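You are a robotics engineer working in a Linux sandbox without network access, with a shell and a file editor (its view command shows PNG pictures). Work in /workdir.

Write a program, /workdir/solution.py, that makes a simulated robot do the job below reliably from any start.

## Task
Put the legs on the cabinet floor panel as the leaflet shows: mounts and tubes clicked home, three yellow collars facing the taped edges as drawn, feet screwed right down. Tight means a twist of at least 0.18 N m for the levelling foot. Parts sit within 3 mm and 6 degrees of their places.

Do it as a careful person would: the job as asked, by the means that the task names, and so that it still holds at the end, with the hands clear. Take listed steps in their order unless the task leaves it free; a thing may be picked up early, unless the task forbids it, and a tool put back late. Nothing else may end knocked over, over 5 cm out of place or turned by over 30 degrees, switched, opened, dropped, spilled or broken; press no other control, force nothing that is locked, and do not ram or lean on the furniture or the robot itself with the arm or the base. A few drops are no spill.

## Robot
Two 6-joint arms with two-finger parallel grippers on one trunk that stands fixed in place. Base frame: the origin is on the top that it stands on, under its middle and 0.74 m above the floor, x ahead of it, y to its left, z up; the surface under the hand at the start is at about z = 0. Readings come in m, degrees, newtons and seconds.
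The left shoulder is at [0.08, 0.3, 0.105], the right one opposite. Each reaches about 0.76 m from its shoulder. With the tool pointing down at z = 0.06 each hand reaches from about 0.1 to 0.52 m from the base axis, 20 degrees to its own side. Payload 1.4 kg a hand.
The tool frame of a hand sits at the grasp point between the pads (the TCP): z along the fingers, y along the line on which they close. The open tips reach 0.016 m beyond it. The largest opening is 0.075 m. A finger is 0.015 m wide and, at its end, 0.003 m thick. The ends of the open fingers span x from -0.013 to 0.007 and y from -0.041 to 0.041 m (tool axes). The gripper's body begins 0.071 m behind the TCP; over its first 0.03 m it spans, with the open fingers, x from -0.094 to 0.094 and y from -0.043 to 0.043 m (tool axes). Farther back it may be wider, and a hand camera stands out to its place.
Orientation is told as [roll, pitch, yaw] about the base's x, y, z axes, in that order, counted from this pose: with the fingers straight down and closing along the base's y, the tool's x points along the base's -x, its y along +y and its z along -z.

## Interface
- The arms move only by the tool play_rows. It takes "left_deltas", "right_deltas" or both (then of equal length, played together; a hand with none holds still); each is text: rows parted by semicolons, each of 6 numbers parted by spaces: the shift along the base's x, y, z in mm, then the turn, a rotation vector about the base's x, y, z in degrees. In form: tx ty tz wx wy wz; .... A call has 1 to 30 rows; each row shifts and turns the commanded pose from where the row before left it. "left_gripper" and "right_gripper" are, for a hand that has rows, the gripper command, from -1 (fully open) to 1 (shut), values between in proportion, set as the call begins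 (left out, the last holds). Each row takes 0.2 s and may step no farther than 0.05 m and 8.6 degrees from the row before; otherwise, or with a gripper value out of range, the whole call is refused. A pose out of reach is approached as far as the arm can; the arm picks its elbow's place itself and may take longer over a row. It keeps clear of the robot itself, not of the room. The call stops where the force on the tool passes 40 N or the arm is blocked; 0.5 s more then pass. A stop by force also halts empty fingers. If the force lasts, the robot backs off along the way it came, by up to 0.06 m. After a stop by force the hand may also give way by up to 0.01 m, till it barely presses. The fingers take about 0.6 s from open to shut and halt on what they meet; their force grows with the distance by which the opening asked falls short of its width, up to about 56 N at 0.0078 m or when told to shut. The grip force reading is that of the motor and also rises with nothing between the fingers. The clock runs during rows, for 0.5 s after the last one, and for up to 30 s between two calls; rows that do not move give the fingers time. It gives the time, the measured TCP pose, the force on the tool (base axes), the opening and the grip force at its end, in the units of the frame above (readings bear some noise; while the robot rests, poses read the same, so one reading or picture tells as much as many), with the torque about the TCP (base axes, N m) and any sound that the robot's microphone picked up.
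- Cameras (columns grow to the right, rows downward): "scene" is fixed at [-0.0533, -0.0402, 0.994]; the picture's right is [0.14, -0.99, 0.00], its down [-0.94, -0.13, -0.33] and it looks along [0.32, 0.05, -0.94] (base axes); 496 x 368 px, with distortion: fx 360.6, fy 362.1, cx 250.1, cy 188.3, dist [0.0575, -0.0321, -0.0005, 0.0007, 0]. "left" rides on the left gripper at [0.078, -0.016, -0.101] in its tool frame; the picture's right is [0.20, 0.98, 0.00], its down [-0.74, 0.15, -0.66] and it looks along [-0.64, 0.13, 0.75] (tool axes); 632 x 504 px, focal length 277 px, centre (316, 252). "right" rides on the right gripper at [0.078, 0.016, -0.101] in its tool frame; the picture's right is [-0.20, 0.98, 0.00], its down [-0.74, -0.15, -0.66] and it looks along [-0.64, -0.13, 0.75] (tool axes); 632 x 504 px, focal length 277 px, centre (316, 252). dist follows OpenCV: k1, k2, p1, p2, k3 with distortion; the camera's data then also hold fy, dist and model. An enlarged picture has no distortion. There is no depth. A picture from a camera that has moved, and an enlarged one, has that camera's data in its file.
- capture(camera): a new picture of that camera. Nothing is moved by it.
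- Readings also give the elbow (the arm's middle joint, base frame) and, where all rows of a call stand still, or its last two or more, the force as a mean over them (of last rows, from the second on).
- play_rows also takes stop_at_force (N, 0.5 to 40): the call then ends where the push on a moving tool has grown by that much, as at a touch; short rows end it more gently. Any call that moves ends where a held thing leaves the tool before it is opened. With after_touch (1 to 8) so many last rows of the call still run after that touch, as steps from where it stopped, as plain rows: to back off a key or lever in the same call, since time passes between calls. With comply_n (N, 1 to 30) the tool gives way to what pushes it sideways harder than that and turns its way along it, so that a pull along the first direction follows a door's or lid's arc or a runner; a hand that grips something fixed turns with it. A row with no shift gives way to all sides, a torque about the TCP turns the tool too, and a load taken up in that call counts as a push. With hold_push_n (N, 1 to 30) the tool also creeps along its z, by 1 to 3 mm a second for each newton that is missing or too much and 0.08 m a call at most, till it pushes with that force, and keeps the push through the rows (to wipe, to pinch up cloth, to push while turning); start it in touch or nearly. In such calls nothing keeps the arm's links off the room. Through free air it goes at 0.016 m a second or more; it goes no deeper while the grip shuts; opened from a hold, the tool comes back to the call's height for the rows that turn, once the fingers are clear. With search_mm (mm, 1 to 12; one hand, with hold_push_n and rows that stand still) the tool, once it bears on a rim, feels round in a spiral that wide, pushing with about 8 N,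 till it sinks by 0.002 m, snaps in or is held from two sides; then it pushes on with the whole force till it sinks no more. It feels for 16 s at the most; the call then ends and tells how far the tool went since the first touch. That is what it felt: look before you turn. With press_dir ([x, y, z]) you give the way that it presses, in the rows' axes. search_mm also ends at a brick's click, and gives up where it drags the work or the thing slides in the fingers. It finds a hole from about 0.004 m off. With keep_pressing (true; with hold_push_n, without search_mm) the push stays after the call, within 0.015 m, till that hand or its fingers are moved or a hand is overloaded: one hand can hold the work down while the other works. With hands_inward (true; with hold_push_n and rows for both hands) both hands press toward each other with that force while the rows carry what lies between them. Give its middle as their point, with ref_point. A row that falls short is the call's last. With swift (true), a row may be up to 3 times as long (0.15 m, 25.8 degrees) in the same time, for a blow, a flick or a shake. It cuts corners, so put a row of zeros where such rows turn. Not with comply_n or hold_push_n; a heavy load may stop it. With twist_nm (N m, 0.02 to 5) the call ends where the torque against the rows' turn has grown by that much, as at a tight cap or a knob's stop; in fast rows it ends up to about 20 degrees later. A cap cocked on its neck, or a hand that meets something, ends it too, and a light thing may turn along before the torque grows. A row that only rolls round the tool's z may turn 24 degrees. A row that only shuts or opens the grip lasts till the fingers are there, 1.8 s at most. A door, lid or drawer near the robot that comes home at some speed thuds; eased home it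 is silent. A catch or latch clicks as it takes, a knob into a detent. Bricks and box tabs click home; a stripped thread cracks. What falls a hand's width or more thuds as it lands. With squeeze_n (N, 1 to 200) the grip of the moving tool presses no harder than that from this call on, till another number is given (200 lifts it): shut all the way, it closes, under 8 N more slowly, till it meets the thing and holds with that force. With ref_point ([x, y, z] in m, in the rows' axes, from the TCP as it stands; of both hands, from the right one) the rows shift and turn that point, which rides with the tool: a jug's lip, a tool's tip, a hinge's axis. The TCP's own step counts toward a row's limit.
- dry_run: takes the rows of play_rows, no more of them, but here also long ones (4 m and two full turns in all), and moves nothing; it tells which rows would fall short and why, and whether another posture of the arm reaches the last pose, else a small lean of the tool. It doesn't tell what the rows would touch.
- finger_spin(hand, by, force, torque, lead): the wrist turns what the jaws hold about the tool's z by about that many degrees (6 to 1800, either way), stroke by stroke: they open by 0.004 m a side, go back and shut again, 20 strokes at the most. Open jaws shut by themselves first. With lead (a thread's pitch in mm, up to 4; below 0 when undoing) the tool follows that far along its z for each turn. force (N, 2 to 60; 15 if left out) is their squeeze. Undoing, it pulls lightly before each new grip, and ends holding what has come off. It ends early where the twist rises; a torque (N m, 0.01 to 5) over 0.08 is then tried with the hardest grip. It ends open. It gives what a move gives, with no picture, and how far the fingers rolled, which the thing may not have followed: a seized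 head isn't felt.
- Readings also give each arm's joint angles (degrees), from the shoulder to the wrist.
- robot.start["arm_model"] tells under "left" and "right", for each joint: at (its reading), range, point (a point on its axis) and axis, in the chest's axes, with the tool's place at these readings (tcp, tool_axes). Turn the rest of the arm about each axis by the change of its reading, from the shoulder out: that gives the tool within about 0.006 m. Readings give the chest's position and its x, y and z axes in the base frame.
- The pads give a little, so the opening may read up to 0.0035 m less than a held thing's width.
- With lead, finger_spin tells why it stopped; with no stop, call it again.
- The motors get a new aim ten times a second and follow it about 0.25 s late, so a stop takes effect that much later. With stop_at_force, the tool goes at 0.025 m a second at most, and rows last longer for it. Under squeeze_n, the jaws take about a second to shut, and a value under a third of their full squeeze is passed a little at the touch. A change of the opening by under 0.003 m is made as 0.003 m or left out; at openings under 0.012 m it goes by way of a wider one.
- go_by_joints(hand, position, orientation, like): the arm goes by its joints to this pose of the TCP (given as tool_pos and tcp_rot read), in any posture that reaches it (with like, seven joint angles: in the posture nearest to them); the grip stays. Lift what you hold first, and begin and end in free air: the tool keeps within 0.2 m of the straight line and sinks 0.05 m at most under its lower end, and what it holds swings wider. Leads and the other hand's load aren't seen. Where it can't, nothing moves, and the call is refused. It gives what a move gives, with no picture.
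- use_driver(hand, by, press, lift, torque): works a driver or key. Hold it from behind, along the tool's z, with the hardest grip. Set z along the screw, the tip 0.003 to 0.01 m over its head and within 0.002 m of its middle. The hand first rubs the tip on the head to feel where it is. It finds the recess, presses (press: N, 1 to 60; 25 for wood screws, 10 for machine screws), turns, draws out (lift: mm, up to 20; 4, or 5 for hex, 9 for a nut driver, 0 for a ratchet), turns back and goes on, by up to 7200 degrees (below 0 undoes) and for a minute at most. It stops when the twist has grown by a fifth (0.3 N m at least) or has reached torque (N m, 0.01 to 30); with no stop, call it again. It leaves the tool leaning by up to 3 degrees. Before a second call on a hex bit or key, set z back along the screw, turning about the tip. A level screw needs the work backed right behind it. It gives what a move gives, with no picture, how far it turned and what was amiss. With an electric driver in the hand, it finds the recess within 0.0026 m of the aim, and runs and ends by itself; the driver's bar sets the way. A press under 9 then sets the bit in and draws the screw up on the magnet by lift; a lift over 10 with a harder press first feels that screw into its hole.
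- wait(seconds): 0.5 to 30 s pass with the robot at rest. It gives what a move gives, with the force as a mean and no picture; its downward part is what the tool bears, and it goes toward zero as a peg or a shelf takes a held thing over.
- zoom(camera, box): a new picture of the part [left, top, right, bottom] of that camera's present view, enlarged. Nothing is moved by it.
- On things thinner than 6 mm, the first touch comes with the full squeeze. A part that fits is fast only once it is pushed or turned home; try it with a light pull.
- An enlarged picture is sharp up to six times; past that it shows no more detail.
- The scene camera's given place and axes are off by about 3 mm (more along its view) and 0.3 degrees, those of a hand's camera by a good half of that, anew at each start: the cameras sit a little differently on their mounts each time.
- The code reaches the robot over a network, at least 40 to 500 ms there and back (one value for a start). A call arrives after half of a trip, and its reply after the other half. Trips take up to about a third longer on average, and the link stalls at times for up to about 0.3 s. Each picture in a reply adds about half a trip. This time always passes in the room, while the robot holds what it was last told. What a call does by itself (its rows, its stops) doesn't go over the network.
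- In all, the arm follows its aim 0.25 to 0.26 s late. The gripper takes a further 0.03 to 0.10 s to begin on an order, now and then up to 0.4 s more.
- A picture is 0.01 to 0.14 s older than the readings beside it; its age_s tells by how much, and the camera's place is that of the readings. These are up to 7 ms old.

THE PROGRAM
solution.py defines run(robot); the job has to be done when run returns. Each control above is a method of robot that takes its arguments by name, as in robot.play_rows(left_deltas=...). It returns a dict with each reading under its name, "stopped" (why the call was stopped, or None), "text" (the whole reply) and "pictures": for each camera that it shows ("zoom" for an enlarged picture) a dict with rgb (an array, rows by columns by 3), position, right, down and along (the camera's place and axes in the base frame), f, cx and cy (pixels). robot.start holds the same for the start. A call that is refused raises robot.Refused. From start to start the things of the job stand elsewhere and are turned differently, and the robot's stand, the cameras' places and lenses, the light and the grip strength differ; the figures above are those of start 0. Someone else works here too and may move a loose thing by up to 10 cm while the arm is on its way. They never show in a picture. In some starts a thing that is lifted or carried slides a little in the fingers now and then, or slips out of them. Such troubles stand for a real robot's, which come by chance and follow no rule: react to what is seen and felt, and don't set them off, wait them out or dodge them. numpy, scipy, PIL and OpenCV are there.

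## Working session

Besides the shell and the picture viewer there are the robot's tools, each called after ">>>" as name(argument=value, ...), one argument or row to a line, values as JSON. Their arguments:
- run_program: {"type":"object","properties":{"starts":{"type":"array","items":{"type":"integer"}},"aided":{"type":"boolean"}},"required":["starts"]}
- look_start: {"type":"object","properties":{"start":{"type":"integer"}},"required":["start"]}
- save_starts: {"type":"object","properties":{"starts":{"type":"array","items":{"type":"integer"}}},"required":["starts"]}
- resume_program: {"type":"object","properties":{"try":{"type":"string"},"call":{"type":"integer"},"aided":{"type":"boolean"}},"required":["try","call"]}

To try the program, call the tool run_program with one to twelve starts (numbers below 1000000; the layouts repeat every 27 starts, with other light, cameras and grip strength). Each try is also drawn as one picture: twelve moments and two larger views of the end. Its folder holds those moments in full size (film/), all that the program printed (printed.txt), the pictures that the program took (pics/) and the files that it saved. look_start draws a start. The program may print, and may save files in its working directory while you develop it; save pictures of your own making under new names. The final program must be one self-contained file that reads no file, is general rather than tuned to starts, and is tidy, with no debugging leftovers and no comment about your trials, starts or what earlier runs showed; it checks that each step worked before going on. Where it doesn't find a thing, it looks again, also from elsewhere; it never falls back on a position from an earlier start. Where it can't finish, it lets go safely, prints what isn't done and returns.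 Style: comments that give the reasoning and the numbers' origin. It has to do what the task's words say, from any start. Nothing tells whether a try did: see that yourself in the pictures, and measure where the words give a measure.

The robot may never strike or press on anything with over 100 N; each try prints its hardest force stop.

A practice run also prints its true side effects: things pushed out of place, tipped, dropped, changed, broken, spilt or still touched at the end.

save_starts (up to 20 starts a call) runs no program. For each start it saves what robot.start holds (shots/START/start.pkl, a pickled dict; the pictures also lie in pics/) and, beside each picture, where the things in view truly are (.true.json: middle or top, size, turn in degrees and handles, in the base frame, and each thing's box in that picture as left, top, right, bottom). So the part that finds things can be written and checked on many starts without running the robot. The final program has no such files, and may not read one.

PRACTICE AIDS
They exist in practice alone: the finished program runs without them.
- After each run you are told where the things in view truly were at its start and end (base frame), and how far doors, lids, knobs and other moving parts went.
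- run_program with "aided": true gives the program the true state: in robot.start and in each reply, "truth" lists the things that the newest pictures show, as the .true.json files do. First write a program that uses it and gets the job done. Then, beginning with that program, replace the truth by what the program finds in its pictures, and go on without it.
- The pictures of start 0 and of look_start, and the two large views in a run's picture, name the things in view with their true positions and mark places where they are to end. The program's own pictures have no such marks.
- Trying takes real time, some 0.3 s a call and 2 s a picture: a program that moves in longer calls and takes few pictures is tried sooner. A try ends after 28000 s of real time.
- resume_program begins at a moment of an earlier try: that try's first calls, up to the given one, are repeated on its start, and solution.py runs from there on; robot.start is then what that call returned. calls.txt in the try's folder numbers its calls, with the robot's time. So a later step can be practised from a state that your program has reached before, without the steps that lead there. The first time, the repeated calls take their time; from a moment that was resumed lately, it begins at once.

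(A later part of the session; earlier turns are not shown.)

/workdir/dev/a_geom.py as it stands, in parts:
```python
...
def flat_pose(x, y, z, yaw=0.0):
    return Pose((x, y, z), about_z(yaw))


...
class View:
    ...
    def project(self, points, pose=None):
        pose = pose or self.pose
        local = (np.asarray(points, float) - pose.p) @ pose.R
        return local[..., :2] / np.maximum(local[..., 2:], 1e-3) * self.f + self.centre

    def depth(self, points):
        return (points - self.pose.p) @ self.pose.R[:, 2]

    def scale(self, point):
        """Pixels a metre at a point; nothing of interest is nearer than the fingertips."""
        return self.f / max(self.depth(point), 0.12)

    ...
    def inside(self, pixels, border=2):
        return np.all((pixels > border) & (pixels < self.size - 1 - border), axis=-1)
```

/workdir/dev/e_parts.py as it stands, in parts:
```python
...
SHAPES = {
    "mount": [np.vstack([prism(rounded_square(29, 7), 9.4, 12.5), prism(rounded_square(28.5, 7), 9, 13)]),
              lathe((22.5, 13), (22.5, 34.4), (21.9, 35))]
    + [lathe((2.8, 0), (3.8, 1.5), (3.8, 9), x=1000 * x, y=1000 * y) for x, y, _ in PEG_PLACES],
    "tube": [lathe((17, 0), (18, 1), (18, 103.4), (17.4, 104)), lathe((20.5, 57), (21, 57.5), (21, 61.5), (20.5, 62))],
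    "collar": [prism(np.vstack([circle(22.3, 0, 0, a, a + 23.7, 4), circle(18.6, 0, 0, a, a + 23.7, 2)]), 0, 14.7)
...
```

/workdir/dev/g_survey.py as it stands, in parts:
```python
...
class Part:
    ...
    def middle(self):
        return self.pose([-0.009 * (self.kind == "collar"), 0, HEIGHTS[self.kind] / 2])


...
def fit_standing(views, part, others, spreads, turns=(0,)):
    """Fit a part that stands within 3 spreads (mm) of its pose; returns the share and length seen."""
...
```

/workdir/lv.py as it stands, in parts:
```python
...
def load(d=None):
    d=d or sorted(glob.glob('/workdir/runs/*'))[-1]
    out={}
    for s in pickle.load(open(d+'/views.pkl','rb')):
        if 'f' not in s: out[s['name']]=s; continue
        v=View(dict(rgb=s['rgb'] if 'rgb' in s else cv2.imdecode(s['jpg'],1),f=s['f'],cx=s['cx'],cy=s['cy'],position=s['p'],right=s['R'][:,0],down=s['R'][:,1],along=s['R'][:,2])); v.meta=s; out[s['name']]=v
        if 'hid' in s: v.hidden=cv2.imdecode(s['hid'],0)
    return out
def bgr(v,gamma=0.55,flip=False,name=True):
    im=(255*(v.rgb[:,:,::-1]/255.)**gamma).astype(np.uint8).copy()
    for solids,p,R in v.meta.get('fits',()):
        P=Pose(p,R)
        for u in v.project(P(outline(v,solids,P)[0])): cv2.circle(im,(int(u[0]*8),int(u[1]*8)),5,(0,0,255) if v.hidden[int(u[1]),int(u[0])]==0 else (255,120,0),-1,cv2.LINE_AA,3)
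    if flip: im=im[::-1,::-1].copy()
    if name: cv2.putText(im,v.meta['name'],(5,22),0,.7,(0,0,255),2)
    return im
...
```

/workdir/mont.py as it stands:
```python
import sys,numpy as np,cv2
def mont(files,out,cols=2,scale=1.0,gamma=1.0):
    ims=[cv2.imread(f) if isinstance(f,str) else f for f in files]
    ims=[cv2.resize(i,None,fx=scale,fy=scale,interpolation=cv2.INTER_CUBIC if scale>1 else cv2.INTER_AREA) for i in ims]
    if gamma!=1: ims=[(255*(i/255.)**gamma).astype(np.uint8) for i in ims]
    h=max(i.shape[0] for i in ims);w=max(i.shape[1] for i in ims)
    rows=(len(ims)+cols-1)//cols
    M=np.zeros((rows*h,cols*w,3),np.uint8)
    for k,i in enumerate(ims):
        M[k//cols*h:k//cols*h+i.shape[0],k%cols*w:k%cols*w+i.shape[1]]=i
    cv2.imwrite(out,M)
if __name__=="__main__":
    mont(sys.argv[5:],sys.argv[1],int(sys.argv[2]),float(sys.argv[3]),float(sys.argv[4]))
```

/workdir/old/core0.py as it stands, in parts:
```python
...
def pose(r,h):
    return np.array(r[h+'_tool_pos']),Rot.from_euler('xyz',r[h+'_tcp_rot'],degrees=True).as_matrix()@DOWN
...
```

```bash
cd /workdir && cat dev/f_arm.py dev/e_parts.py
```

```text
STILL = np.zeros(6)
FULL_GAP = 0.075
# Joint stiffness (N m a radian), measured by pressing the shut fingers on the panel.
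STIFFNESS = np.array([80.0, 80.0, 80.0, 10.0, 10.0, 10.0])
# Balls (x, y, z, radius) round the right hand that the robot keeps off its own upper arm, stand
# and base plate, fitted to what dry_run allows: the camera, the fingers' roots, the body, the tips.
HAND_BALLS = np.array([[70, 17, -100, 52], [73, 19, -170, 79], [2, 56, -52, 48], [2, -56, -52, 48],
                       [-74, 40, -62, 70], [-52, -44, -62, 62], [-29, 0, -12, 89]]) / 1000


def row_of(twist):
    return " ".join(f"{value:.3f}" for value in np.r_[1000 * twist[:3], np.degrees(twist[3:])])


class Trouble(Exception):
    """A step didn't go as planned."""


class Moved(Trouble):
    """Something isn't where it was last seen."""


class Link:
    """Passes calls on to the robot and counts the catches that are heard to take and to let go."""

    def __init__(self, robot):
        self.robot, self.clicks = robot, 0

    def call(self, control, **arguments):
        try:
            reply = getattr(self.robot, control)(**arguments)
        except self.robot.Refused as refusal:
            raise Trouble(f"{control} was refused: {refusal}") from refusal
        heard = re.findall(r"[a-z]+", str(reply.get("heard", "")))
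        self.clicks += heard.count("snap") - heard.count("pop")
        return reply

    def enlarged(self, camera, whole, points, least):
        """An enlarged picture round these points; whole is a plain view with the camera's present pose."""
        pixels = whole.project(points)
        low, high = np.clip(pixels.min(0), 0, whole.size), np.clip(pixels.max(0), 0, whole.size)
        half = whole.size / 2 * np.clip(1.1 * ((high - low) / whole.size).max(), least, 1.0)
        middle = np.clip((low + high) / 2, half, whole.size - half)
        box = [int(round(edge)) for edge in np.r_[middle - half, middle + half]]
        return self.call("zoom", camera=camera, box=box)["pictures"]["zoom"]


class Arm:
    """One arm. Its pose is the true one as far as known: the reading with the learnt errors."""

    def __init__(self, link, side, start):
        self.link, self.side = link, side
        self.outward = 1 if side == "left" else -1
        self.kin = Kinematics(start["arm_model"][side], np.array(start["chest position"]))
        self.q = np.radians(start[side + "_joint angles"])[JOINTS]
        self.direction = np.zeros(6)      # the side of its backlash that each joint lies on
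        self.part = self.hold = None      # the part in the fingers, and its pose in the tool's frame
        self.wound = 0.0                  # the force (N) with which it is commanded to bear down
        self.opening = FULL_GAP           # the gap at which the fingers last stood open
        self.note(start)
        self.lens = View(start["pictures"][side])
        self.lens_place = self.read.inv() * self.lens.given

    def note(self, reply):
        self.reply = reply
        q = np.radians(reply[self.side + "_joint angles"])[JOINTS]
        self.direction = np.clip(self.direction + (q - self.q) / np.radians(0.15), -1, 1)
        self.q = q
        turn = Rotation.from_euler("xyz", reply[self.side + "_tcp_rot"], degrees=True).as_matrix()
        self.read = Pose(reply[self.side + "_tool_pos"], turn @ TOOL_DOWN)
        self.fix = self.kin.correction(q, self.direction)
        self.pose = self.fix * self.read * self.kin.jaws
        self.force = np.array(reply[self.side + "_contact_force"])
        self.torque = np.array(reply[self.side + "_ft_torque"])
        self.gap = reply[self.side + "_finger_gap"]
        if self.part:
            self.part.pose = self.pose * self.hold

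    def posture(self):
        q = self.kin.inverse(self.read)
        return self.q if q is None else q

    def play(self, twists, gap=None, **options):
        """Play twists (m, radians) as rows, cut to the allowed length; False if twist_nm ended them."""
        rows = []
        for twist in twists:
            pieces = int(max(norm(twist[:3]) / 0.045, norm(twist[3:]) / 0.14)) + 1
            rows += [row_of(twist / pieces)] * pieces
        if gap is not None:
            options[self.side + "_gripper"] = float(np.clip(1 - 2 * gap / FULL_GAP, -1, 1))
            self.opening = gap or self.opening
        for first in range(0, len(rows), 30):
            self.note(self.link.call("play_rows", **{self.side + "_deltas": ";".join(rows[first:first + 30])}, **options))
            stopped = self.reply.get("stopped")
            if stopped:    # the robot then takes the measured pose as the commanded one
                self.wound = 0.0
            if stopped and "twist_nm" in options and "torque" in stopped:
                return False
            if stopped:
                raise Trouble(stopped)
        return True

    def grip(self, gap, squeeze=200):
        self.play([STILL], gap, squeeze_n=squeeze)

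    def twists_through(self, postures):
        poses = [self.kin.forward(q)[0] for q in postures]
        return [a.twist_to(b) for a, b in zip(poses, poses[1:])]

    def follow(self, postures, gap=None):
        """Go through joint postures. Rows are relative, so the arm's present sag is carried along."""
        if postures:
            self.play(self.twists_through([self.posture()] + postures) + [STILL], gap)

    def would_reach(self, pose, rise):
        """Whether the robot, which keeps clear of itself, would come down on a pose from rise (m) above it."""
        stops = [self.posture(), self.within_reach(pose.raised(rise + 0.06)), self.kin.solve(pose.raised(rise)), self.kin.solve(pose)]
        if any(q is None for q in stops):
            return False
        path = stops[:1] + [q for a, b, count in zip(stops, stops[1:], (12, 3, 2)) for q in np.linspace(a, b, count + 1)[1:]]
        reply = self.link.call("dry_run", **{self.side + "_deltas": ";".join(map(row_of, self.twists_through(path)))})
        short = re.search(r"fall short: row ([\d, ]+)", reply["text"])
        return not short or max(map(int, re.findall(r"\d+", short[1]))) < 15

    def line(self, pose, step=0.012):
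        """Go straight to a pose that is near."""
        end = self.kin.solve(pose)
        if self.kin.margin(end) < -1:
            raise Trouble("a pose is out of reach")
        # The reading's error changes along the way, but over a short line it changes evenly.
        whole = self.read.twist_to(self.kin.correction(end, self.direction).inv() * pose * self.kin.jaws.inv())
        count = int(max(norm(whole[:3]) / step, norm(whole[3:]) / 0.08)) + 1
        self.play([whole / count] * count + [STILL])

    def miss(self, pose):
        """How far (m) the tool is from a pose; a turn counts as at 0.1 m from the TCP."""
        twist = self.pose.twist_to(pose)
        return max(norm(twist[:3]), 0.1 * norm(twist[3:]))

    def settle(self, pose, tolerance=0.001, tries=4):
        """Friction leaves each move about 1 mm off, so correct until it happens to be close."""
        for _ in range(tries):
            if self.miss(pose) < tolerance:
                break
            self.line(pose)
            if norm(self.force) > 12:    # more than the joints' friction
                break
        if self.miss(pose) > tolerance + 0.004:
            raise Trouble(f"the {self.side} hand is held up {1000 * self.miss(pose):.0f} mm short")

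    def shift(self, height):
        rows = int(abs(height) / 0.004) + 1
        self.play([np.r_[height / rows * UP, 0, 0, 0]] * rows + [STILL])

    def sink(self, most, lowest=0.0):
        """Go down until the tool bears on something or is at the lowest height; returns the length commanded.

        The first step is the longest, since friction swallows some 5 mm of it."""
        done, step = 0.0, 0.009
        while done < most + 0.01 and self.pose.p[2] > lowest:
            before = self.pose.p[2]
            self.shift(-step)
            done += step
            if self.force[2] > 4.5 or (done > 0.01 and step > 0.004 > 0.0015 > before - self.pose.p[2] and self.force[2] > 2):
                break
            step = 0.0025 if lowest else 0.005
        return done

    def bearing(self, q, point, force):
        """What to command so that, at posture q, the tool bears straight down at a point.

        Soft joints would tip the tool and let it skid, so each joint is commanded past its
        place by just what the force will bend it back."""
        lever = point - self.kin.true_pose(q).p
        return q + force * self.kin.jacobian(q).T @ np.r_[-UP, np.cross(lever, -UP)] / STIFFNESS

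    def bear(self, point, force, gap=None):
        """Change the force with which the tool bears down at a point."""
        q, forces = self.posture(), np.linspace(self.wound, force, int(abs(force - self.wound) / 7) + 3)
        self.wound = force
        self.play(self.twists_through([self.bearing(q, point, each) for each in forces]) + [STILL], gap)

    def strength(self, q, point, wanted):
        """How much of a wanted force (N) the arm can bear down with at posture q.

        The robot counts an arm as blocked once its command lies 0.15 m from where it is."""
        for force in range(wanted, 0, -4):
            aim = self.bearing(q, point, force)
            if self.kin.margin(aim) > 0 and norm(self.kin.forward(aim)[0].p - point) < 0.15 and self.own_clearance(aim) > 0:
                return force
        return 0

    def press(self, point, done):
        """Press at a point, ever harder, until done(), nearly at the 40 N stop, or as hard as the arm can."""
        with contextlib.suppress(Trouble):
            while not done() and self.force[2] < 35 and self.wound < 55:
                self.bear(point, self.wound + np.clip((37 - self.force[2]) / 3, 1.5, 8))
                log('      press', round(self.wound), self.force, round(1000 * self.pose.p[2], 1), self.link.clicks)
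                if "out of reach" in self.reply["text"]:
                    break
        # It stays bearing a little: a pull would undo the catch.
        self.bear(point, np.clip(self.wound - self.force[2] + 4, 0, self.wound))
        self.wound = 0.0

    def orbit(self, point, degrees, drop=0.0, **options):
        """Turn the tool about the upright through a point, bearing down as before; False if twist_nm ended it."""
        shares = np.linspace(0, 1, int(abs(degrees) / 7) + 2)
        postures = [self.kin.solve(self.pose.turned_about(point, about_z(degrees * share)).raised(-drop * share))
                    for share in shares]
        if min(map(self.kin.margin, postures)) < -1:
            raise Trouble("a turn is out of reach")
        return self.play(self.twists_through([self.bearing(q, point, self.wound) for q in postures]) + [STILL], **options)

    def azimuth(self, point):
        return heading(np.asarray(point) - self.kin.base)

    def own_clearance(self, q):
        """How far (m) a posture is from those at which the robot stops short of its own body."""
        tool, _, at = self.kin.forward(q)
        balls = tool(HAND_BALLS[:, :3] * [1, -self.outward, 1])
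        upper, lifted = (at[2] - at[1]) / norm(at[2] - at[1]), balls - at[1]
        standing = np.abs(balls - self.kin.base * [1, 1, 0])
        gaps = np.array([lifted - upper * np.maximum(lifted @ upper, 0)[:, None], np.maximum(standing - [0, 0, 0.078], 0),
                         np.maximum(standing - [0.01, 0.088, 0.014], 0)])
        return (np.linalg.norm(gaps, axis=2) - [[0], [0.03], [-0.004]] - HAND_BALLS[:, 3]).min()

    def within_reach(self, pose, margin=4.0):
        """The posture for a pose, with as little extra lean away from the shoulder as it takes."""
        across = about_z(self.azimuth(pose.p))[:, 1]
        for extra in range(0, 61, 3):
            leaning = pose.turned_about(pose.p, rot(-across * np.radians(extra)))
            if self.kin.margin(self.kin.inverse(leaning)) > margin - 6:
                q = self.kin.solve(leaning)
                if self.kin.margin(q) > margin:
                    return q
        return None

    def between(self, start, end):
        """Postures from start to end, evenly by the joints, in steps of 5 degrees or 25 mm."""
        if end is None:
            raise Trouble("a pose is out of reach")
        distance = norm(self.kin.forward(start)[0].p - self.kin.forward(end)[0].p)
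        count = int(max(np.degrees(np.abs(end - start).max()) / 5, distance / 0.025)) + 1
        return [start + (end - start) * (i + 1) / count for i in range(count)]

    def look(self, points=None):
        """A picture from the hand's camera, enlarged round the points if any are given."""
        # The pose that comes with a picture strays by up to 1 mm from the hand's reading. The
        # reading is used instead, so that what is seen is measured exactly from the fingers.
        given = self.read * self.lens_place
        self.lens.pose = self.fix * given * self.kin.camera_seat()
        view = View(self.link.call("capture", camera=self.side)["pictures"][self.side] if points is None
                    else self.link.enlarged(self.side, self.lens, points, 0.4))
        view.given, view.pose = given, self.lens.pose
        view.hidden = cover(view, self.hand(), 3)
        return view

    def hand(self):
        return [self.pose(solid) for solid in hand_solids(self.gap + 0.001)]

    def links(self):
        """Rough solids round the whole arm, which is 0.1 m thick at most, to mask it in pictures."""
        at = self.fix(self.kin.forward(self.q)[2])
        joints = [self.kin.base * [1, 1, 0], at[1], at[2], at[3], at[4], self.pose([-0.04, 0, -0.11]),
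                  self.pose(self.lens_place.p)]
        ball = lathe((30, -50), (55, -20), (55, 20), (30, 50))[::4]
        # The forearm is cranked: it begins 0.06 m beside the elbow's axis.
        balls = [joint + ball * (1.8 if i == 2 else 1.0) for i, joint in enumerate(joints)]
        return [np.vstack(pair) for pair in zip(balls, balls[1:])] + self.hand()


# Each part's origin is on its axis, in the face that it stands on; sizes in mm, measured in
# close pictures. A collar's plate looks along its -x.
def rounded_square(half, radius):
    inner = half - radius
    return np.vstack([circle(radius, inner * np.sign(np.cos(np.radians(a + 45))),
                             inner * np.sign(np.sin(np.radians(a + 45))), a, a + 90, 6) for a in (0, 90, 180, 270)])


COLLAR_PLATE = prism(rectangle(-31.1, -27.5, -20, 20), 0, 24)
SHAPES = {
    "mount": [np.vstack([prism(rounded_square(29, 7), 9.4, 12.5), prism(rounded_square(28.5, 7), 9, 13)]),
              lathe((22.5, 13), (22.5, 34.4), (21.9, 35))]
    + [lathe((2.8, 0), (3.8, 1.5), (3.8, 9), x=1000 * x, y=1000 * y) for x, y, _ in PEG_PLACES],
    "tube": [lathe((17, 0), (18, 1), (18, 103.4), (17.4, 104)), lathe((20.5, 57), (21, 57.5), (21, 61.5), (20.5, 62))],
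    "collar": [prism(np.vstack([circle(22.3, 0, 0, a, a + 23.7, 4), circle(18.6, 0, 0, a, a + 23.7, 2)]), 0, 14.7)
               for a in 37.8 + 23.7 * np.arange(12)]
    + [COLLAR_PLATE, prism(rectangle(-27.5, -21.3, -4, 4), 0, 14.7)],
    "foot": [lathe((25.7, 27), (26.7, 28), (26.7, 38.8), (25.7, 41)), lathe((11.3, 0), (13, 2), (13, 27))],
}
TUBE_NECK = lathe((17.5, 77), (17.5, 104))    # what stands out of a collar and hides its far side
HEIGHTS = {"mount": 0.035, "tube": 0.104, "collar": 0.024, "foot": 0.041}
COLOURS = {"mount": "black", "tube": "black", "collar": "yellow", "foot": "black"}
PANEL_SHAPE = prism(rectangle(-133, 133, -132, 132), -18, 0)
PANEL_FACE = np.linspace(PANEL_SHAPE[4:], np.roll(PANEL_SHAPE[4:], 1, 0), 12, endpoint=False).reshape(-1, 3)
# Cuts through a finger at the tool's z: its span in x and its thickness (mm), measured from the other hand's camera.
FINGER_CUTS = np.array([(-72, -90, 10, 30), (-56, -90, 10, 30), (-30, -42, 9, 12), (16, -6, 6, 3)])


def hand_solids(gap):
    """Fingers and body in the tool's frame."""
    solids = [prism(rectangle(-92, 10, -43, 43), -101, -71)]
    for side in (1, -1):
        rings = [prism(rectangle(x0, x1, side * 500 * gap, side * (500 * gap + thick)), z, z)[:4] for z, x0, x1, thick in FINGER_CUTS]
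        solids += [np.vstack(pair) for pair in zip(rings, rings[1:])]
    return solids
```

```bash
cd /workdir && cat dev/g_survey.py
```

```text
# The table is mapped in cells of 4 mm, over all that the hands can reach.
CELL = 0.004
MAP_X, MAP_Y = np.arange(-0.1, 0.8, CELL), np.arange(-0.6, 0.7, CELL)
# The black kinds' radii (mm) at these heights (m) when they stand on the table.
LEVELS = (0.008, 0.02, 0.032, 0.05, 0.07, 0.095)
PROFILES = {"mount": (26, 22, 22, 0, 0, 0), "foot": (13, 13, 26, 0, 0, 0), "tube": (18,) * 6}
# The arms' base plates and the scene camera's pole.
ROBOT_STANDS = [prism(rectangle(24, 96, y - 100, y + 100), 0, 20) for y in (300, -300)] + [prism(circle(45), 0, 20)]


class Part:
    def __init__(self, kind, pose):
        self.kind, self.pose = kind, pose

    def pieces(self):
        return [(COLOURS[self.kind], SHAPES[self.kind])]

    def solids(self):
        return [self.pose(solid) for solid in SHAPES[self.kind]]

    def middle(self):
        return self.pose([-0.009 * (self.kind == "collar"), 0, HEIGHTS[self.kind] / 2])


def solids_of(parts):
    return [solid for part in parts for solid in part.solids()]


def colour_masks(view):
    """Where a picture shows the green mat, and black and yellow things.

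    Ratios of colours hold in sun and shadow: in logarithms the mat's green exceeds its red and
    blue by 0.14 to 0.27 and that of grey things by under 0.08; yellow has 0.8 more red than blue."""
    if not view.masks:
        red, green, blue = np.log(cv2.GaussianBlur(view.rgb.astype(np.float32), (0, 0), 1.2) + 6).transpose(2, 0, 1)
        yellow = red - blue > 0.75
        mat = (green - (red + blue) / 2 > 0.12) & ~yellow & (view.hidden == 0)
        level = np.median(green[mat]) if mat.any() else 4.4
        view.masks = {"mat": mat & (green > level - 1.6), "yellow": yellow,
                      "black": (green < level - 1.6) | (~mat & ~yellow & (green < level - 0.25))}
    return view.masks


def on_level(view, image, z):
    """A picture laid on the map's cells at a height; 0 where they are out of view."""
    camera = np.array([[view.f, 0, view.centre[0]], [0, view.f, view.centre[1]], [0, 0, 1]]) @ view.pose.R.T
    mapping = camera @ np.c_[[0, CELL, 0], [CELL, 0, 0], [MAP_X[0], MAP_Y[0], z] - view.pose.p]
    laid = cv2.warpPerspective(image.astype(np.float32), mapping, (len(MAP_Y), len(MAP_X)),
                               flags=cv2.INTER_LINEAR | cv2.WARP_INVERSE_MAP)
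    depth = mapping[2, 0] * np.arange(len(MAP_Y)) + mapping[2, 1] * np.arange(len(MAP_X))[:, None] + mapping[2, 2]
    return laid * (depth > 0.04)


def mat_seen(views, z):
    """The map's cells through which, at a height, some picture shows the mat."""
    mats = [cv2.erode(colour_masks(view)["mat"].astype(np.uint8), np.ones((5, 5))) for view in views]
    return np.any([on_level(view, mat, z) > 0.9 for view, mat in zip(views, mats)], axis=0)


def table_edge(views):
    """The y at which the mat ends on the left, beyond the left arm's base plate."""
    lengths = CELL * mat_seen(views, 0.0)[(MAP_X > 0) & (MAP_X < 0.6)].sum(0)
    return min(MAP_Y[(MAP_Y > 0.4) & (lengths < 0.12)], default=MAP_Y[-1])


def footprints(solids, border):
    """The map's cells that lie under the solids or within the border (m) of them."""
    under = np.zeros((len(MAP_X), len(MAP_Y)), np.uint8)
    for solid in solids:
        cells = (solid[:, 1::-1] - [MAP_Y[0], MAP_X[0]]) / CELL
        cv2.fillConvexPoly(under, np.round(cells[hull_of(cells)]).astype(np.int32), 1)
    return cv2.dilate(under, np.ones((2 * round(border / CELL) + 1,) * 2)) > 0


def disc_mean(grid, inner, outer):
    """The mean of a map over a ring (radii in mm) round each cell."""
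    radii = 1000 * CELL * np.hypot(*np.mgrid[-12:13, -12:13])
    ring = ((radii >= inner) & (radii <= outer)).astype(np.float32)
    return cv2.filter2D(grid, -1, ring / ring.sum())


def collar_match(grid, yaw):
    """By how much a map is fuller under a collar's ring and plate than in and round them, at each cell."""
    x, y = np.tensordot(about_z(-yaw)[:2, :2], 1000 * CELL * np.mgrid[-12:13, -12:13], 1)
    radii = np.hypot(x, y)
    within = ((abs(radii - 20.5) < 2.5) & (x < 15)) | ((abs(x + 29) < 2.5) & (abs(y) < 20))
    # Seen only at a slant, the ring looks filled, so its inside counts for little.
    around = ((abs(radii - 33) < 4) & (x > -18)) + 0.4 * ((radii < 11) | ((abs(y) < 8) & (x > 0) & (radii < 29)))
    return cv2.filter2D(grid, -1, within / within.sum() - around / around.sum())


def likely_places(views, others, panel):
    """(score, kind, pose), best first: places where all pictures show a kind's colour within
    its shape, and some show another just round it."""
    def laid(view, mask, z):
        return np.where(on_panel, on_level(view, mask, z + PANEL_TOP), on_level(view, mask, z))

    on_panel = footprints([panel(PANEL_SHAPE)], 0)
    votes = {colour: np.zeros((len(LEVELS), len(MAP_X), len(MAP_Y)), np.float32) for colour in ("black", "yellow")}
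    seen = np.zeros_like(votes["black"])
    for view in views:
        masks, clear = colour_masks(view), (view.hidden | cover(view, others, 1)) == 0
        for level, z in enumerate(LEVELS):
            seen[level] += laid(view, clear, z)
            for colour in votes:
                votes[colour][level] += laid(view, masks[colour] & clear, z)
    on_table = disc_mean(np.float32(mat_seen(views, 0.0) | on_panel), 36, 48) > 0.3
    places, possible = [], on_table & ~footprints(ROBOT_STANDS, 0.015) & (MAP_X[:, None] > 0.03)
    for kind, colour in COLOURS.items():
        full = (votes[colour] / (seen + 0.1)) ** 2
        if kind == "collar":
            by_turn = np.array([collar_match(full[0], yaw) for yaw in range(0, 360, 15)])
            score, yaws = by_turn.max(0), 15 * by_turn.argmax(0)
        else:
            within = np.mean([disc_mean(grid, 0, r - 3) for grid, r in zip(full, PROFILES[kind]) if r], axis=0)
            around = np.mean([disc_mean(grid, r + 4 if r else 0, max(r + 14, 30)) for grid, r in zip(full, PROFILES[kind])], axis=0)
            score, yaws = within - around, np.zeros_like(within)
        peaks = (score == cv2.dilate(score, np.ones((7, 7)))) & (score > 0.15) & possible
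        places += [(score[i, j], kind, flat_pose(MAP_X[i], MAP_Y[j], PANEL_TOP * on_panel[i, j], yaws[i, j]))
                   for i, j in zip(*np.nonzero(peaks))]
    return sorted(places, key=lambda place: -place[0])


def clearest(views, part, others, count):
    """The views that show most pixels of a part."""
    def pixels(view):
        if not view.inside(view.project(part.middle())) or view.depth(part.middle()) < 0.06:
            return 0.0
        shown = cover(view, part.solids())
        clear = shown & ~(view.hidden | cover(view, others))
        return clear.sum() * (clear.sum() / (shown.sum() + 1)) ** 3

    worth = np.array([pixels(view) for view in views])
    return [views[i] for i in np.argsort(-worth)[:count] if worth[i] > 60]


def fit_standing(views, part, others, spreads, turns=(0,)):
    """Fit a part that stands within 3 spreads (mm) of its pose; returns the share and length seen."""
    fits = []
    for spread, turn in itertools.product(spreads, turns):
        pose = part.pose * flat_pose(0, 0, 0, turn)
        freedom = freedom_about(pose, pose, (spread, spread, 0.5), (0.1, 0.1, 8))
        sweep = (0, 1, 5) if part.kind in ("mount", "collar") else (0, 1)
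        fits.append(fit_outline(views, part.pieces(), pose, freedom, others, sweep, 0.0005))
        if fits[-1][1] > 0.8:
            break
    part.pose, share, length = max(fits, key=lambda fit: fit[1])
    return share, length


def find_parts(views, wanted, panel, others, least):
    """Parts that stand on the table or the panel, of the kinds in the list, apart from the known solids.

    least: the merit asked of a find. Parts have 1.25 to 1.9, less under glare; other things up to 1."""
    found, tried = [], []
    places = likely_places(views, others, panel)
    for _, kind, place in places[:80]:
        spot, missing = place.p, list(wanted)
        for part in found:
            missing.remove(part.kind)
        if kind not in missing or any(norm(spot - other) < 0.02 for other in tried) \
                or any(norm(spot - part.pose.p) < 0.038 for part in found):
            continue
        tried.append(spot)
        # Every kind that is likely about here is tried; its outline and its fill decide.
        known, rivals = others + solids_of(found), []
        for score, rival, pose in places:
            if norm((pose.p - spot)[:2]) < 0.015:
                part = Part(rival, pose)
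                turns = {"mount": (0, 45), "collar": (0, 45, -45, 90, -90, 135, -135, 180)}.get(rival, (0,))
                share, length = fit_standing(clearest(views, part, known, 3), part, known, (3,) if rival == "collar" else (3, 6), turns)
                if share > 0.45 and share + score > least and length > 0.1:
                    rivals.append((share + score, part))
        best = max(rivals, key=lambda rival: rival[0], default=(0, None))[1]
        if best and best.kind in missing:
            found.append(best)
    for part in found:
        known = others + solids_of(other for other in found if other is not part)
        fit_standing(clearest(views, part, known, 4), part, known, (1,))
    return found


def is_gone(view, part, others):
    """Whether a picture shows bare mat in a part's place. Glare, or an arm in the way, proves nothing."""
    if view.depth(part.middle()) < 0.06 or not view.inside(view.project(part.middle())):
        return False
    place = cover(view, part.solids())
    shown = (place & ~(view.hidden | cover(view, others, 2))) > 0
    if shown.sum() < max(150, 0.4 * place.sum()):
        return False
    slack = 2 * int(0.003 * view.scale(part.middle())) + 1
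    bare = cv2.erode(colour_masks(view)["mat"].astype(np.uint8), np.ones((slack, slack)))
    return bare[shown].mean() > 0.35


def clutter_heights(views, known):
    """How high (m) things that aren't among the known solids may stand on each cell.

    A spot is empty if some picture shows the mat through it."""
    heights = np.full((len(MAP_X), len(MAP_Y)), np.inf, np.float32)
    for z in np.arange(0.09, -0.001, -0.015):
        heights[mat_seen(views, z)] = max(z, 0.0)
    heights[footprints(known, 0.012)] = 0
    plates = footprints(ROBOT_STANDS, 0.03)
    heights[plates] = np.minimum(heights[plates], 0.02)
    # What was never seen through (leaflets, the room beyond the mat) is taken to be the taller
    # the wider it is: it rises about as steeply as the leaflet leans.
    inside = CELL * cv2.distanceTransform(np.isinf(heights).astype(np.uint8), cv2.DIST_L2, 5)
    heights = np.where(inside > 0, 0.09 + 2.0 * np.maximum(inside - 0.03, 0), heights).astype(np.float32)
    return cv2.dilate(cv2.morphologyEx(heights, cv2.MORPH_OPEN, np.ones((3, 3))), np.ones((5, 5)))
```

```bash
cd /workdir && grep -n "MOVE\|TROUBLE\|pop\|stopped\|^end\|survey\|^@" runs/036_start7/log.txt | cut -c1-260 | head -60; ls runs/036_start7 runs/036_start7/film; sed -n 436,480p runs/036_start7/calls.txt | cut -c1-200; cat lv.py
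```

```text
1:@ 0 cpu 0 real 0
5:survey 15 15 0.512 [('c', 381, 332, 2), ('c', 465, 426, 2), ('c', 494, 361, -1), ('t', 397, -117, 1), ('t', 475, 53, 0), ('m', 175, 437, 0), ('m', 294, 335, 0), ('t', 475, -32, 0), ('f', 252, -49, 0), ('m', 275, 448, 0), ('f', 308, -156, -1), ('m', 201, 340,
6:MOVE mount 3 left 0.1 [293.94 334.67   0.05] lean 0 t 83.7 plans 0
19:@ 96 cpu 22 real 230
20:MOVE mount 2 left 0.2 [200.91 339.53  -0.02] lean 7 t 145.6 plans 0
34:@ 121 cpu 29 real 285
35:MOVE mount 1 left 0.9 [175.3  436.7   -0.35] lean 15 t 182.6 plans 0
47:@ 151 cpu 33 real 341
48:MOVE mount 0 left 1.5 [275.05 447.99   0.33] lean 25 t 222.2 plans 0
61:@ 181 cpu 36 real 399
62:MOVE tube 2 right 0.2 [ 396.98 -117.05    0.67] lean 8 t 118.1 plans 0
76:@ 216 cpu 42 real 469
77:MOVE tube 3 left 0.7 [475.46  52.83  -0.08] lean 20 t 270.8 plans 0
91:@ 248 cpu 46 real 546
92:MOVE tube 0 right 1.0 [ 486.99 -147.04    0.48] lean 25 t 315.6 plans 0
107:@ 283 cpu 49 real 612
108:MOVE tube 1 left 1.5 [474.71 -31.58   0.24] lean 30 t 356.6 plans 0
121:@ 320 cpu 51 real 682
122:MOVE collar 3 left 0.7 [464.53 425.63   2.03] lean 15 t 440.6 plans 0
131:@ 351 cpu 56 real 734
132:MOVE collar 0 left 2.0 [494.37 361.15  -0.52] lean 20 t 480.1 plans 0
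144:@ 389 cpu 60 real 792
145:MOVE collar 2 left 2.6 [380.78 332.2    1.58] lean 0 t 526.1 plans 0
156:@ 423 cpu 62 real 850
164:@ 430 cpu 63 real 864
168:@ 432 cpu 63 real 868
172:@ 434 cpu 63 real 872
173:MOVE foot 3 left 0.4 [105.91 -88.65  -0.61] lean 15 t 590.0 plans 0
175:TROUBLE a foot isn't where it was
176:@ 440 cpu 70 real 892
178:survey 3 4 0.512 [('f', 253, -49, 0), ('f', 308, -155, 0), ('f', 104, 9, 0)]
179:survey 3 4 0.512 [('f', 253, -49, 0), ('f', 308, -156, -1), ('f', 104, 9, 0)]
180:MOVE foot 1 left 0.4 [252.72 -48.79  -0.32] lean 15 t 678.5 plans 0
188:@ 533 cpu 89 real 1067
276:@ 642 cpu 93 real 1361
277:MOVE foot 0 left 0.7 [ 308.25 -155.69   -0.58] lean 20 t 929.4 plans 0
285:@ 668 cpu 98 real 1402
356:@ 770 cpu 101 real 1652
364:@ 783 cpu 101 real 1661
365:MOVE foot 2 left 1.0 [104.01   8.84  -0.36] lean 8 t 1161.6 plans 0
373:@ 809 cpu 105 real 1687
453:@ 917 cpu 109 real 1921
461:@ 929 cpu 109 real 1932
462:TROUBLE there is no foot within reach
463:@ 929 cpu 110 real 1933
465:survey 0 1 0.512 []
466:survey 0 1 0.512 []
467:TROUBLE there is no foot within reach
468:@ 995 cpu 119 real 1999
470:survey 0 1 0.512 []
471:survey 0 1 0.512 []
472:TROUBLE there is no foot within reach
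473:@ 1060 cpu 127 real 2067
475:survey 0 1 0.512 []
476:survey 0 1 0.512 []
477:TROUBLE there is no foot within reach
478:@ 1125 cpu 136 real 2138
480:survey 0 1 0.512 []
481:survey 0 1 0.512 []
482:TROUBLE there is no foot within reach
runs/036_start7:
calls.txt
film
film.png
log.txt
pics
points.pkl
printed.txt
solution.py
views.pkl

runs/036_start7/film:
00_0s.png
01_49s.png
02_118s.png
03_243s.png
04_376s.png
05_580s.png
06_803s.png
07_992s.png
08_1220s.png
09_1665s.png
10_2053s.png
11_2426s.png
436 597.4 s dry_run
437 598.8 s play_rows
438 602.6 s play_rows
439 604.7 s play_rows
440 604.8 s capture
441 606.0 s play_rows
442 606.8 s play_rows
443 608.6 s play_rows
444 613.2 s play_rows
445 614.3 s play_rows
446 615.1 s play_rows
447 615.2 s zoom
448 615.7 s zoom
449 619.5 s play_rows
450 619.6 s capture
451 619.7 s zoom
452 622.3 s play_rows
453 622.4 s capture
454 624.0 s play_rows
455 624.1 s capture
456 627.2 s play_rows
457 627.2 s capture
458 630.3 s play_rows
459 630.4 s capture
460 633.4 s play_rows
461 633.5 s zoom
462 637.5 s play_rows
463 637.6 s capture
464 637.7 s zoom
465 640.3 s play_rows
466 640.4 s capture
467 642.0 s play_rows
468 642.1 s capture
469 645.2 s play_rows
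470 645.2 s capture
471 648.3 s play_rows
472 648.4 s capture
473 655.9 s play_rows
474 655.9 s zoom
475 660.0 s play_rows
476 660.0 s capture
477 660.1 s zoom
478 662.2 s play_rows
479 662.3 s capture
480 664.3 s play_rows
import pickle,glob,sys
for f in sorted(glob.glob('/workdir/dev/[a-j]_*.py')): exec(open(f).read())
from mont import mont
np.set_printoptions(precision=2,suppress=True,linewidth=170)
def load(d=None):
    d=d or sorted(glob.glob('/workdir/runs/*'))[-1]
    out={}
    for s in pickle.load(open(d+'/views.pkl','rb')):
        if 'f' not in s: out[s['name']]=s; continue
        v=View(dict(rgb=s['rgb'] if 'rgb' in s else cv2.imdecode(s['jpg'],1),f=s['f'],cx=s['cx'],cy=s['cy'],position=s['p'],right=s['R'][:,0],down=s['R'][:,1],along=s['R'][:,2])); v.meta=s; out[s['name']]=v
        if 'hid' in s: v.hidden=cv2.imdecode(s['hid'],0)
    return out
def bgr(v,gamma=0.55,flip=False,name=True):
    im=(255*(v.rgb[:,:,::-1]/255.)**gamma).astype(np.uint8).copy()
    for solids,p,R in v.meta.get('fits',()):
        P=Pose(p,R)
        for u in v.project(P(outline(v,solids,P)[0])): cv2.circle(im,(int(u[0]*8),int(u[1]*8)),5,(0,0,255) if v.hidden[int(u[1]),int(u[0])]==0 else (255,120,0),-1,cv2.LINE_AA,3)
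    if flip: im=im[::-1,::-1].copy()
    if name: cv2.putText(im,v.meta['name'],(5,22),0,.7,(0,0,255),2)
    return im
KINDS={'leg mount':'mount','leg tube':'tube','plinth collar':'collar','levelling foot':'foot'}
def truth_parts(truth,panel=None):
    T=[t for t in truth if 'panel' in t['name']][0]; tp=flat_pose(*T['centre'][:2],.018,T['yaw']+90)
    M=panel*tp.inv() if panel is not None else Pose(); out=[]
    for t in truth:
        if t['name'] in KINDS:
            k=KINDS[t['name']]; P=flat_pose(*t['centre'][:2],t['foot_top_z'][0],t['yaw']+90)
            if k=='collar': P=P.shifted(P.R[:,0]*.0067)
            out.append((k,M*P))
    return M*tp,out
def survey_data(d):
    V=load(d); S=pickle.load(open(d+'/state.pkl','rb')); panel=Pose(*S['panel'])
    c=V['scene_close']; fix=match_holes(c,panel,.02)[0]*c.pose.inv()
    for n,v in V.items():
        if n.startswith('scene'): v.pose=fix*v.pose
        v.hidden=cover(v,v.meta['block'],3)
    return V,S,panel
def log(*a): pass
def save(*a,**k): pass
if __name__=="__main__":
    V=load(sorted(glob.glob('/workdir/runs/'+sys.argv[1]+'*'))[-1]); pat=sys.argv[4] if len(sys.argv)>4 else ''
    mont([bgr(v,flip=v.rgb.shape[0]>400) for n,v in V.items() if isinstance(v,View) and re.search(pat,n)],'v/a.png',int(sys.argv[2]),float(sys.argv[3]))
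```

```bash
cd /workdir && ls runs/036_start7/pics | sed -n 1,400p | awk -F_ '$1>=150' | head -5; ls runs/036_start7/pics | wc -l; ls runs/036_start7/pics | head -3; cat mont.py; python3 - <<'E'
import lv
V=lv.load('runs/036_start7')
print([n for n in V if 430<=int(''.join(c for c in n[:4] if c.isdigit()) or 0)<=510])
E
```

```text
1000_zoom.json
1000_zoom.png
1002_left.json
1002_left.png
1004_left.json
1070
000_left.json
000_left.png
000_right.json
import sys,numpy as np,cv2
def mont(files,out,cols=2,scale=1.0,gamma=1.0):
    ims=[cv2.imread(f) if isinstance(f,str) else f for f in files]
    ims=[cv2.resize(i,None,fx=scale,fy=scale,interpolation=cv2.INTER_CUBIC if scale>1 else cv2.INTER_AREA) for i in ims]
    if gamma!=1: ims=[(255*(i/255.)**gamma).astype(np.uint8) for i in ims]
    h=max(i.shape[0] for i in ims);w=max(i.shape[1] for i in ims)
    rows=(len(ims)+cols-1)//cols
    M=np.zeros((rows*h,cols*w,3),np.uint8)
    for k,i in enumerate(ims):
        M[k//cols*h:k//cols*h+i.shape[0],k%cols*w:k%cols*w+i.shape[1]]=i
    cv2.imwrite(out,M)
if __name__=="__main__":
    mont(sys.argv[5:],sys.argv[1],int(sys.argv[2]),float(sys.argv[3]),float(sys.argv[4]))
['430panel', '430fitted', '432panel', '432fitted', '434panel', '434fitted', '440loose', '506survey0', '506survey1', '506survey2', '506survey3', '506survey4', '506survey5', '506survey6', '506survey7', '506survey8', '506survey9', '506survey10', '506survey11', '506survey12', '506survey13', '506survey14', '506survey15', '506survey16', '506survey17', '506survey18', '506survey19', '506survey20', '506survey21', '506survey22', '506survey23', '506survey24', '506survey25', '506survey26', '506survey27', '506survey28', '506survey29', '506survey30', '506survey31']
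```

```bash
cd /workdir && cat > pv.py <<'E'
import sys,glob,cv2,numpy as np
from mont import mont
d,a,b=sys.argv[1],int(sys.argv[2]),int(sys.argv[3]); pat=sys.argv[6] if len(sys.argv)>6 else ''
fs=sorted([(int(f.split('/')[-1].split('_')[0]),f) for f in glob.glob(f'runs/{d}/pics/*.png')])
ims=[]
for n,f in fs:
    if a<=n<=b and pat in f:
        im=cv2.imread(f); im=(255*(im/255.)**.6).astype(np.uint8); im=cv2.resize(im,(632,504)); cv2.putText(im,f.split('/')[-1],(5,30),0,1,(0,0,255),2); ims.append(im)
mont(ims,'v/a.png',int(sys.argv[4]),float(sys.argv[5]))
E
python3 pv.py 036_start7 440 474 4 0.62
```

```text
(no output)
```

View /workdir/v/a.png

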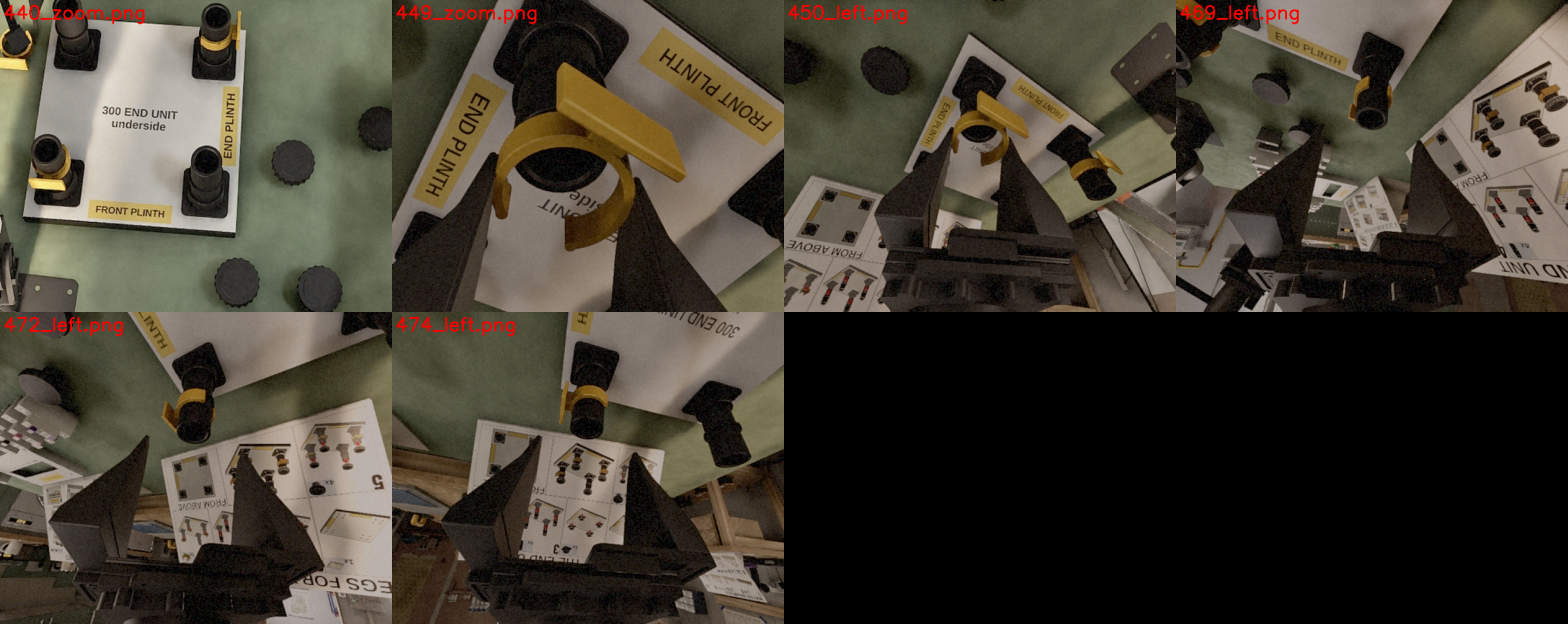

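```bash
cd /workdir && python3 - <<'E'
import lv,numpy as np,cv2
from mont import mont
V=lv.load('runs/036_start7')
ims=[]
P=np.array([0.169,-0.149,0.02])
for n,v in V.items():
    if n.startswith('506survey') or n=='440loose':
        if v.depth(P)<0.05: continue
        u=v.project(P)
        if not v.inside(u): continue
        im=lv.bgr(v,name=False); r=int(0.09*v.scale(P))
        c=cv2.getRectSubPix(im,(2*r,2*r),(float(u[0]),float(u[1]))); c=cv2.resize(c,(300,300)); cv2.putText(c,n,(5,22),0,.7,(0,0,255),2); ims.append(c)
mont(ims,'v/a.png',5,1.0)
E
```

```text
(no output)
```

View /workdir/v/a.png

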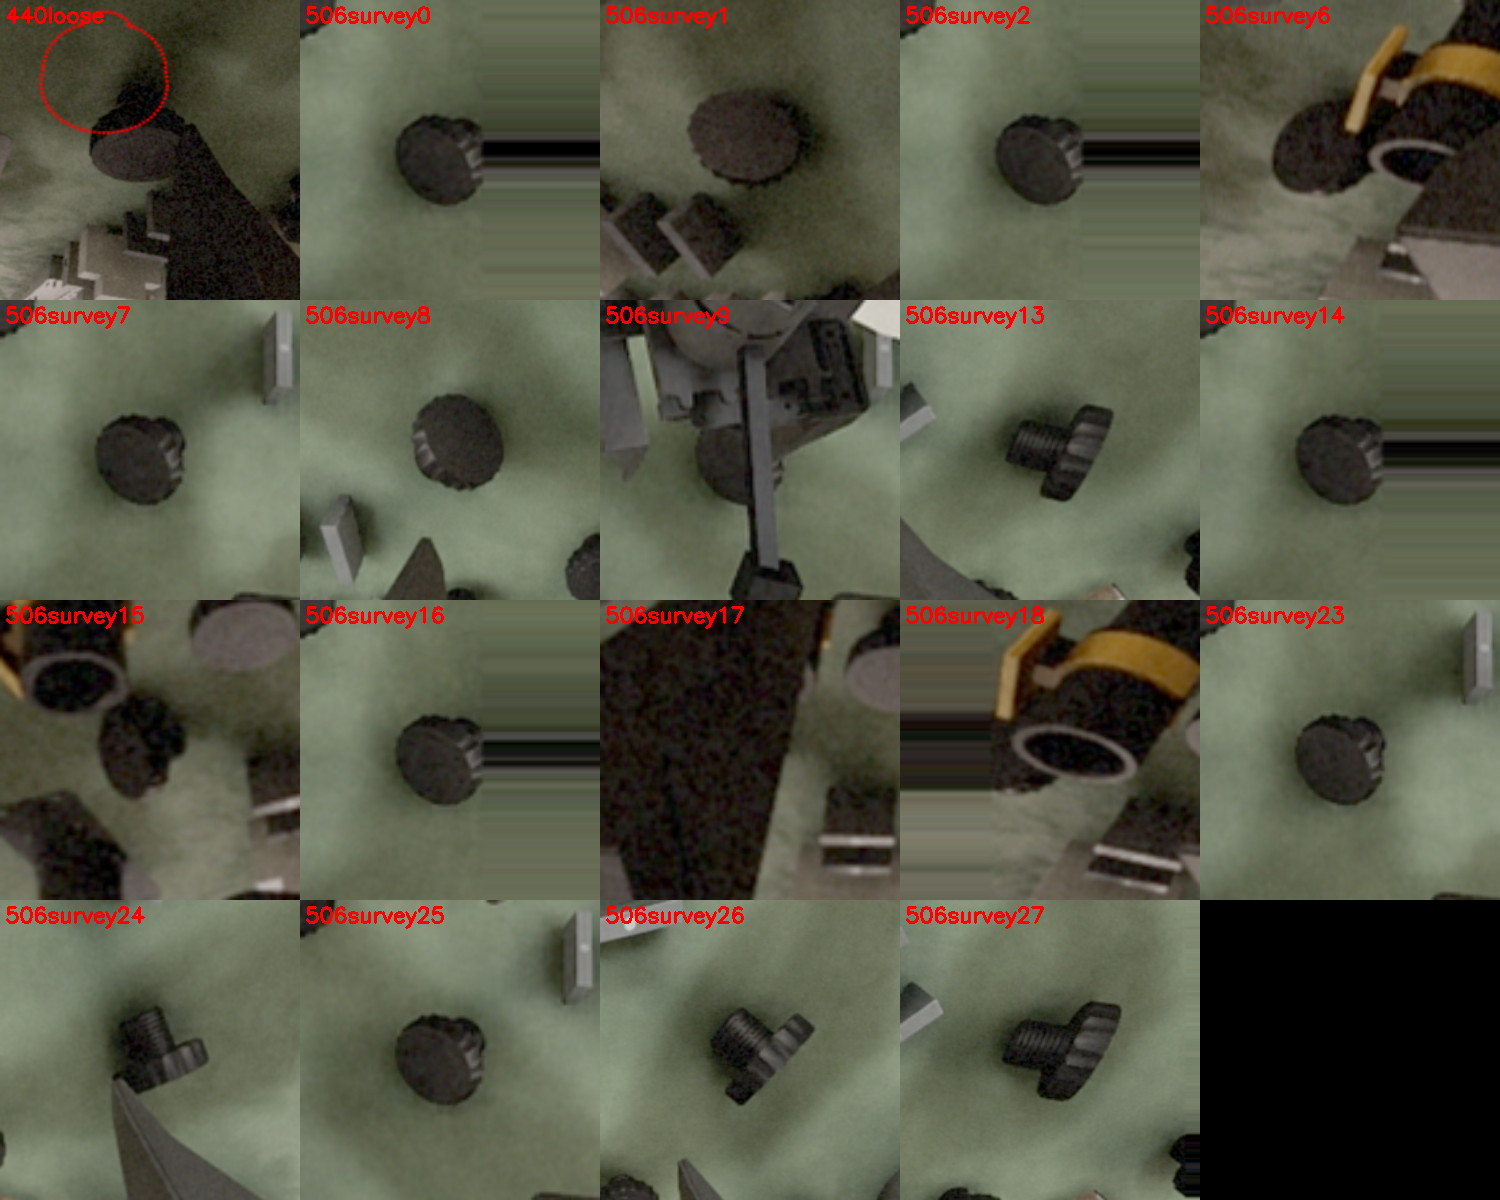

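```bash
cd /workdir && sed -n 168,180p runs/036_start7/log.txt | cut -c1-250; cat runs/036_start7/printed.txt | head -40 | cut -c1-400; python3 - <<'E'
import lv,numpy as np,cv2
from lv import *
V=lv.load('runs/036_start7')
v=V['440loose']
print(v.pose.p, v.pose.R[:,2])
best=[]
for x in np.arange(0.11,0.2,0.012):
  for y in np.arange(-0.18,-0.09,0.012):
    p=Part('foot',flat_pose(x,y,0))
    u=v.project(p.middle())
    s,l=fit_standing([v],p,[],(3,))
    best.append((s,l,p.pose))
best.sort(key=lambda b:-b[0])
for b in best[:4]: print(b[0],b[1],b[2].p)
v.meta['fits']=[(SHAPES['foot'],best[0][2].p,best[0][2].R)]
cv2.imwrite('v/a.png',cv2.resize(bgr(v,flip=True),None,fx=2,fy=2))
E
```

```text
@ 432 cpu 63 real 868
   panel 0.88 2.44 [0.57 0.16 0.2 ] -0.11
   fitted collar 3 0.77 0.17 [ 0.14 -0.35 -0.23] -0.3
   collar 3 -0.3 -0.2
@ 434 cpu 63 real 872
MOVE foot 3 left 0.4 [105.91 -88.65  -0.61] lean 15 t 590.0 plans 0
   loose 0.23 0.17 [10.48 -9.9   0.33] -0.9
TROUBLE a foot isn't where it was
@ 440 cpu 70 real 892
   panel again [292.86 151.82  18.  ] 2.0 0.85
survey 3 4 0.512 [('f', 253, -49, 0), ('f', 308, -155, 0), ('f', 104, 9, 0)]
survey 3 4 0.512 [('f', 253, -49, 0), ('f', 308, -156, -1), ('f', 104, 9, 0)]
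MOVE foot 1 left 0.4 [252.72 -48.79  -0.32] lean 15 t 678.5 plans 0
Looking again: a foot isn't where it was.
Looking again: there is no foot within reach.
Looking again: there is no foot within reach.
Looking again: there is no foot within reach.
Looking again: there is no foot within reach.
Looking again: there is no foot within reach.
Looking again: there is no foot within reach.
Looking again: there is no foot within reach.
Looking again: there is no foot within reach.
Looking again: there is no foot within reach.
Looking again: there is no foot within reach.
Looking again: there is no foot within reach.
Looking again: there is no foot within reach.
Not done: a foot isn't fitted.
[0.07 0.01 0.15] [ 0.29 -0.78 -0.56]
0.9146912693977356 0.138 [ 0.15 -0.13  0.  ]
0.9133428335189819 0.134 [ 0.15 -0.13 -0.  ]
0.9126025438308716 0.134 [ 0.15 -0.13  0.  ]
0.912422239780426 0.138 [ 0.15 -0.13 -0.  ]
```

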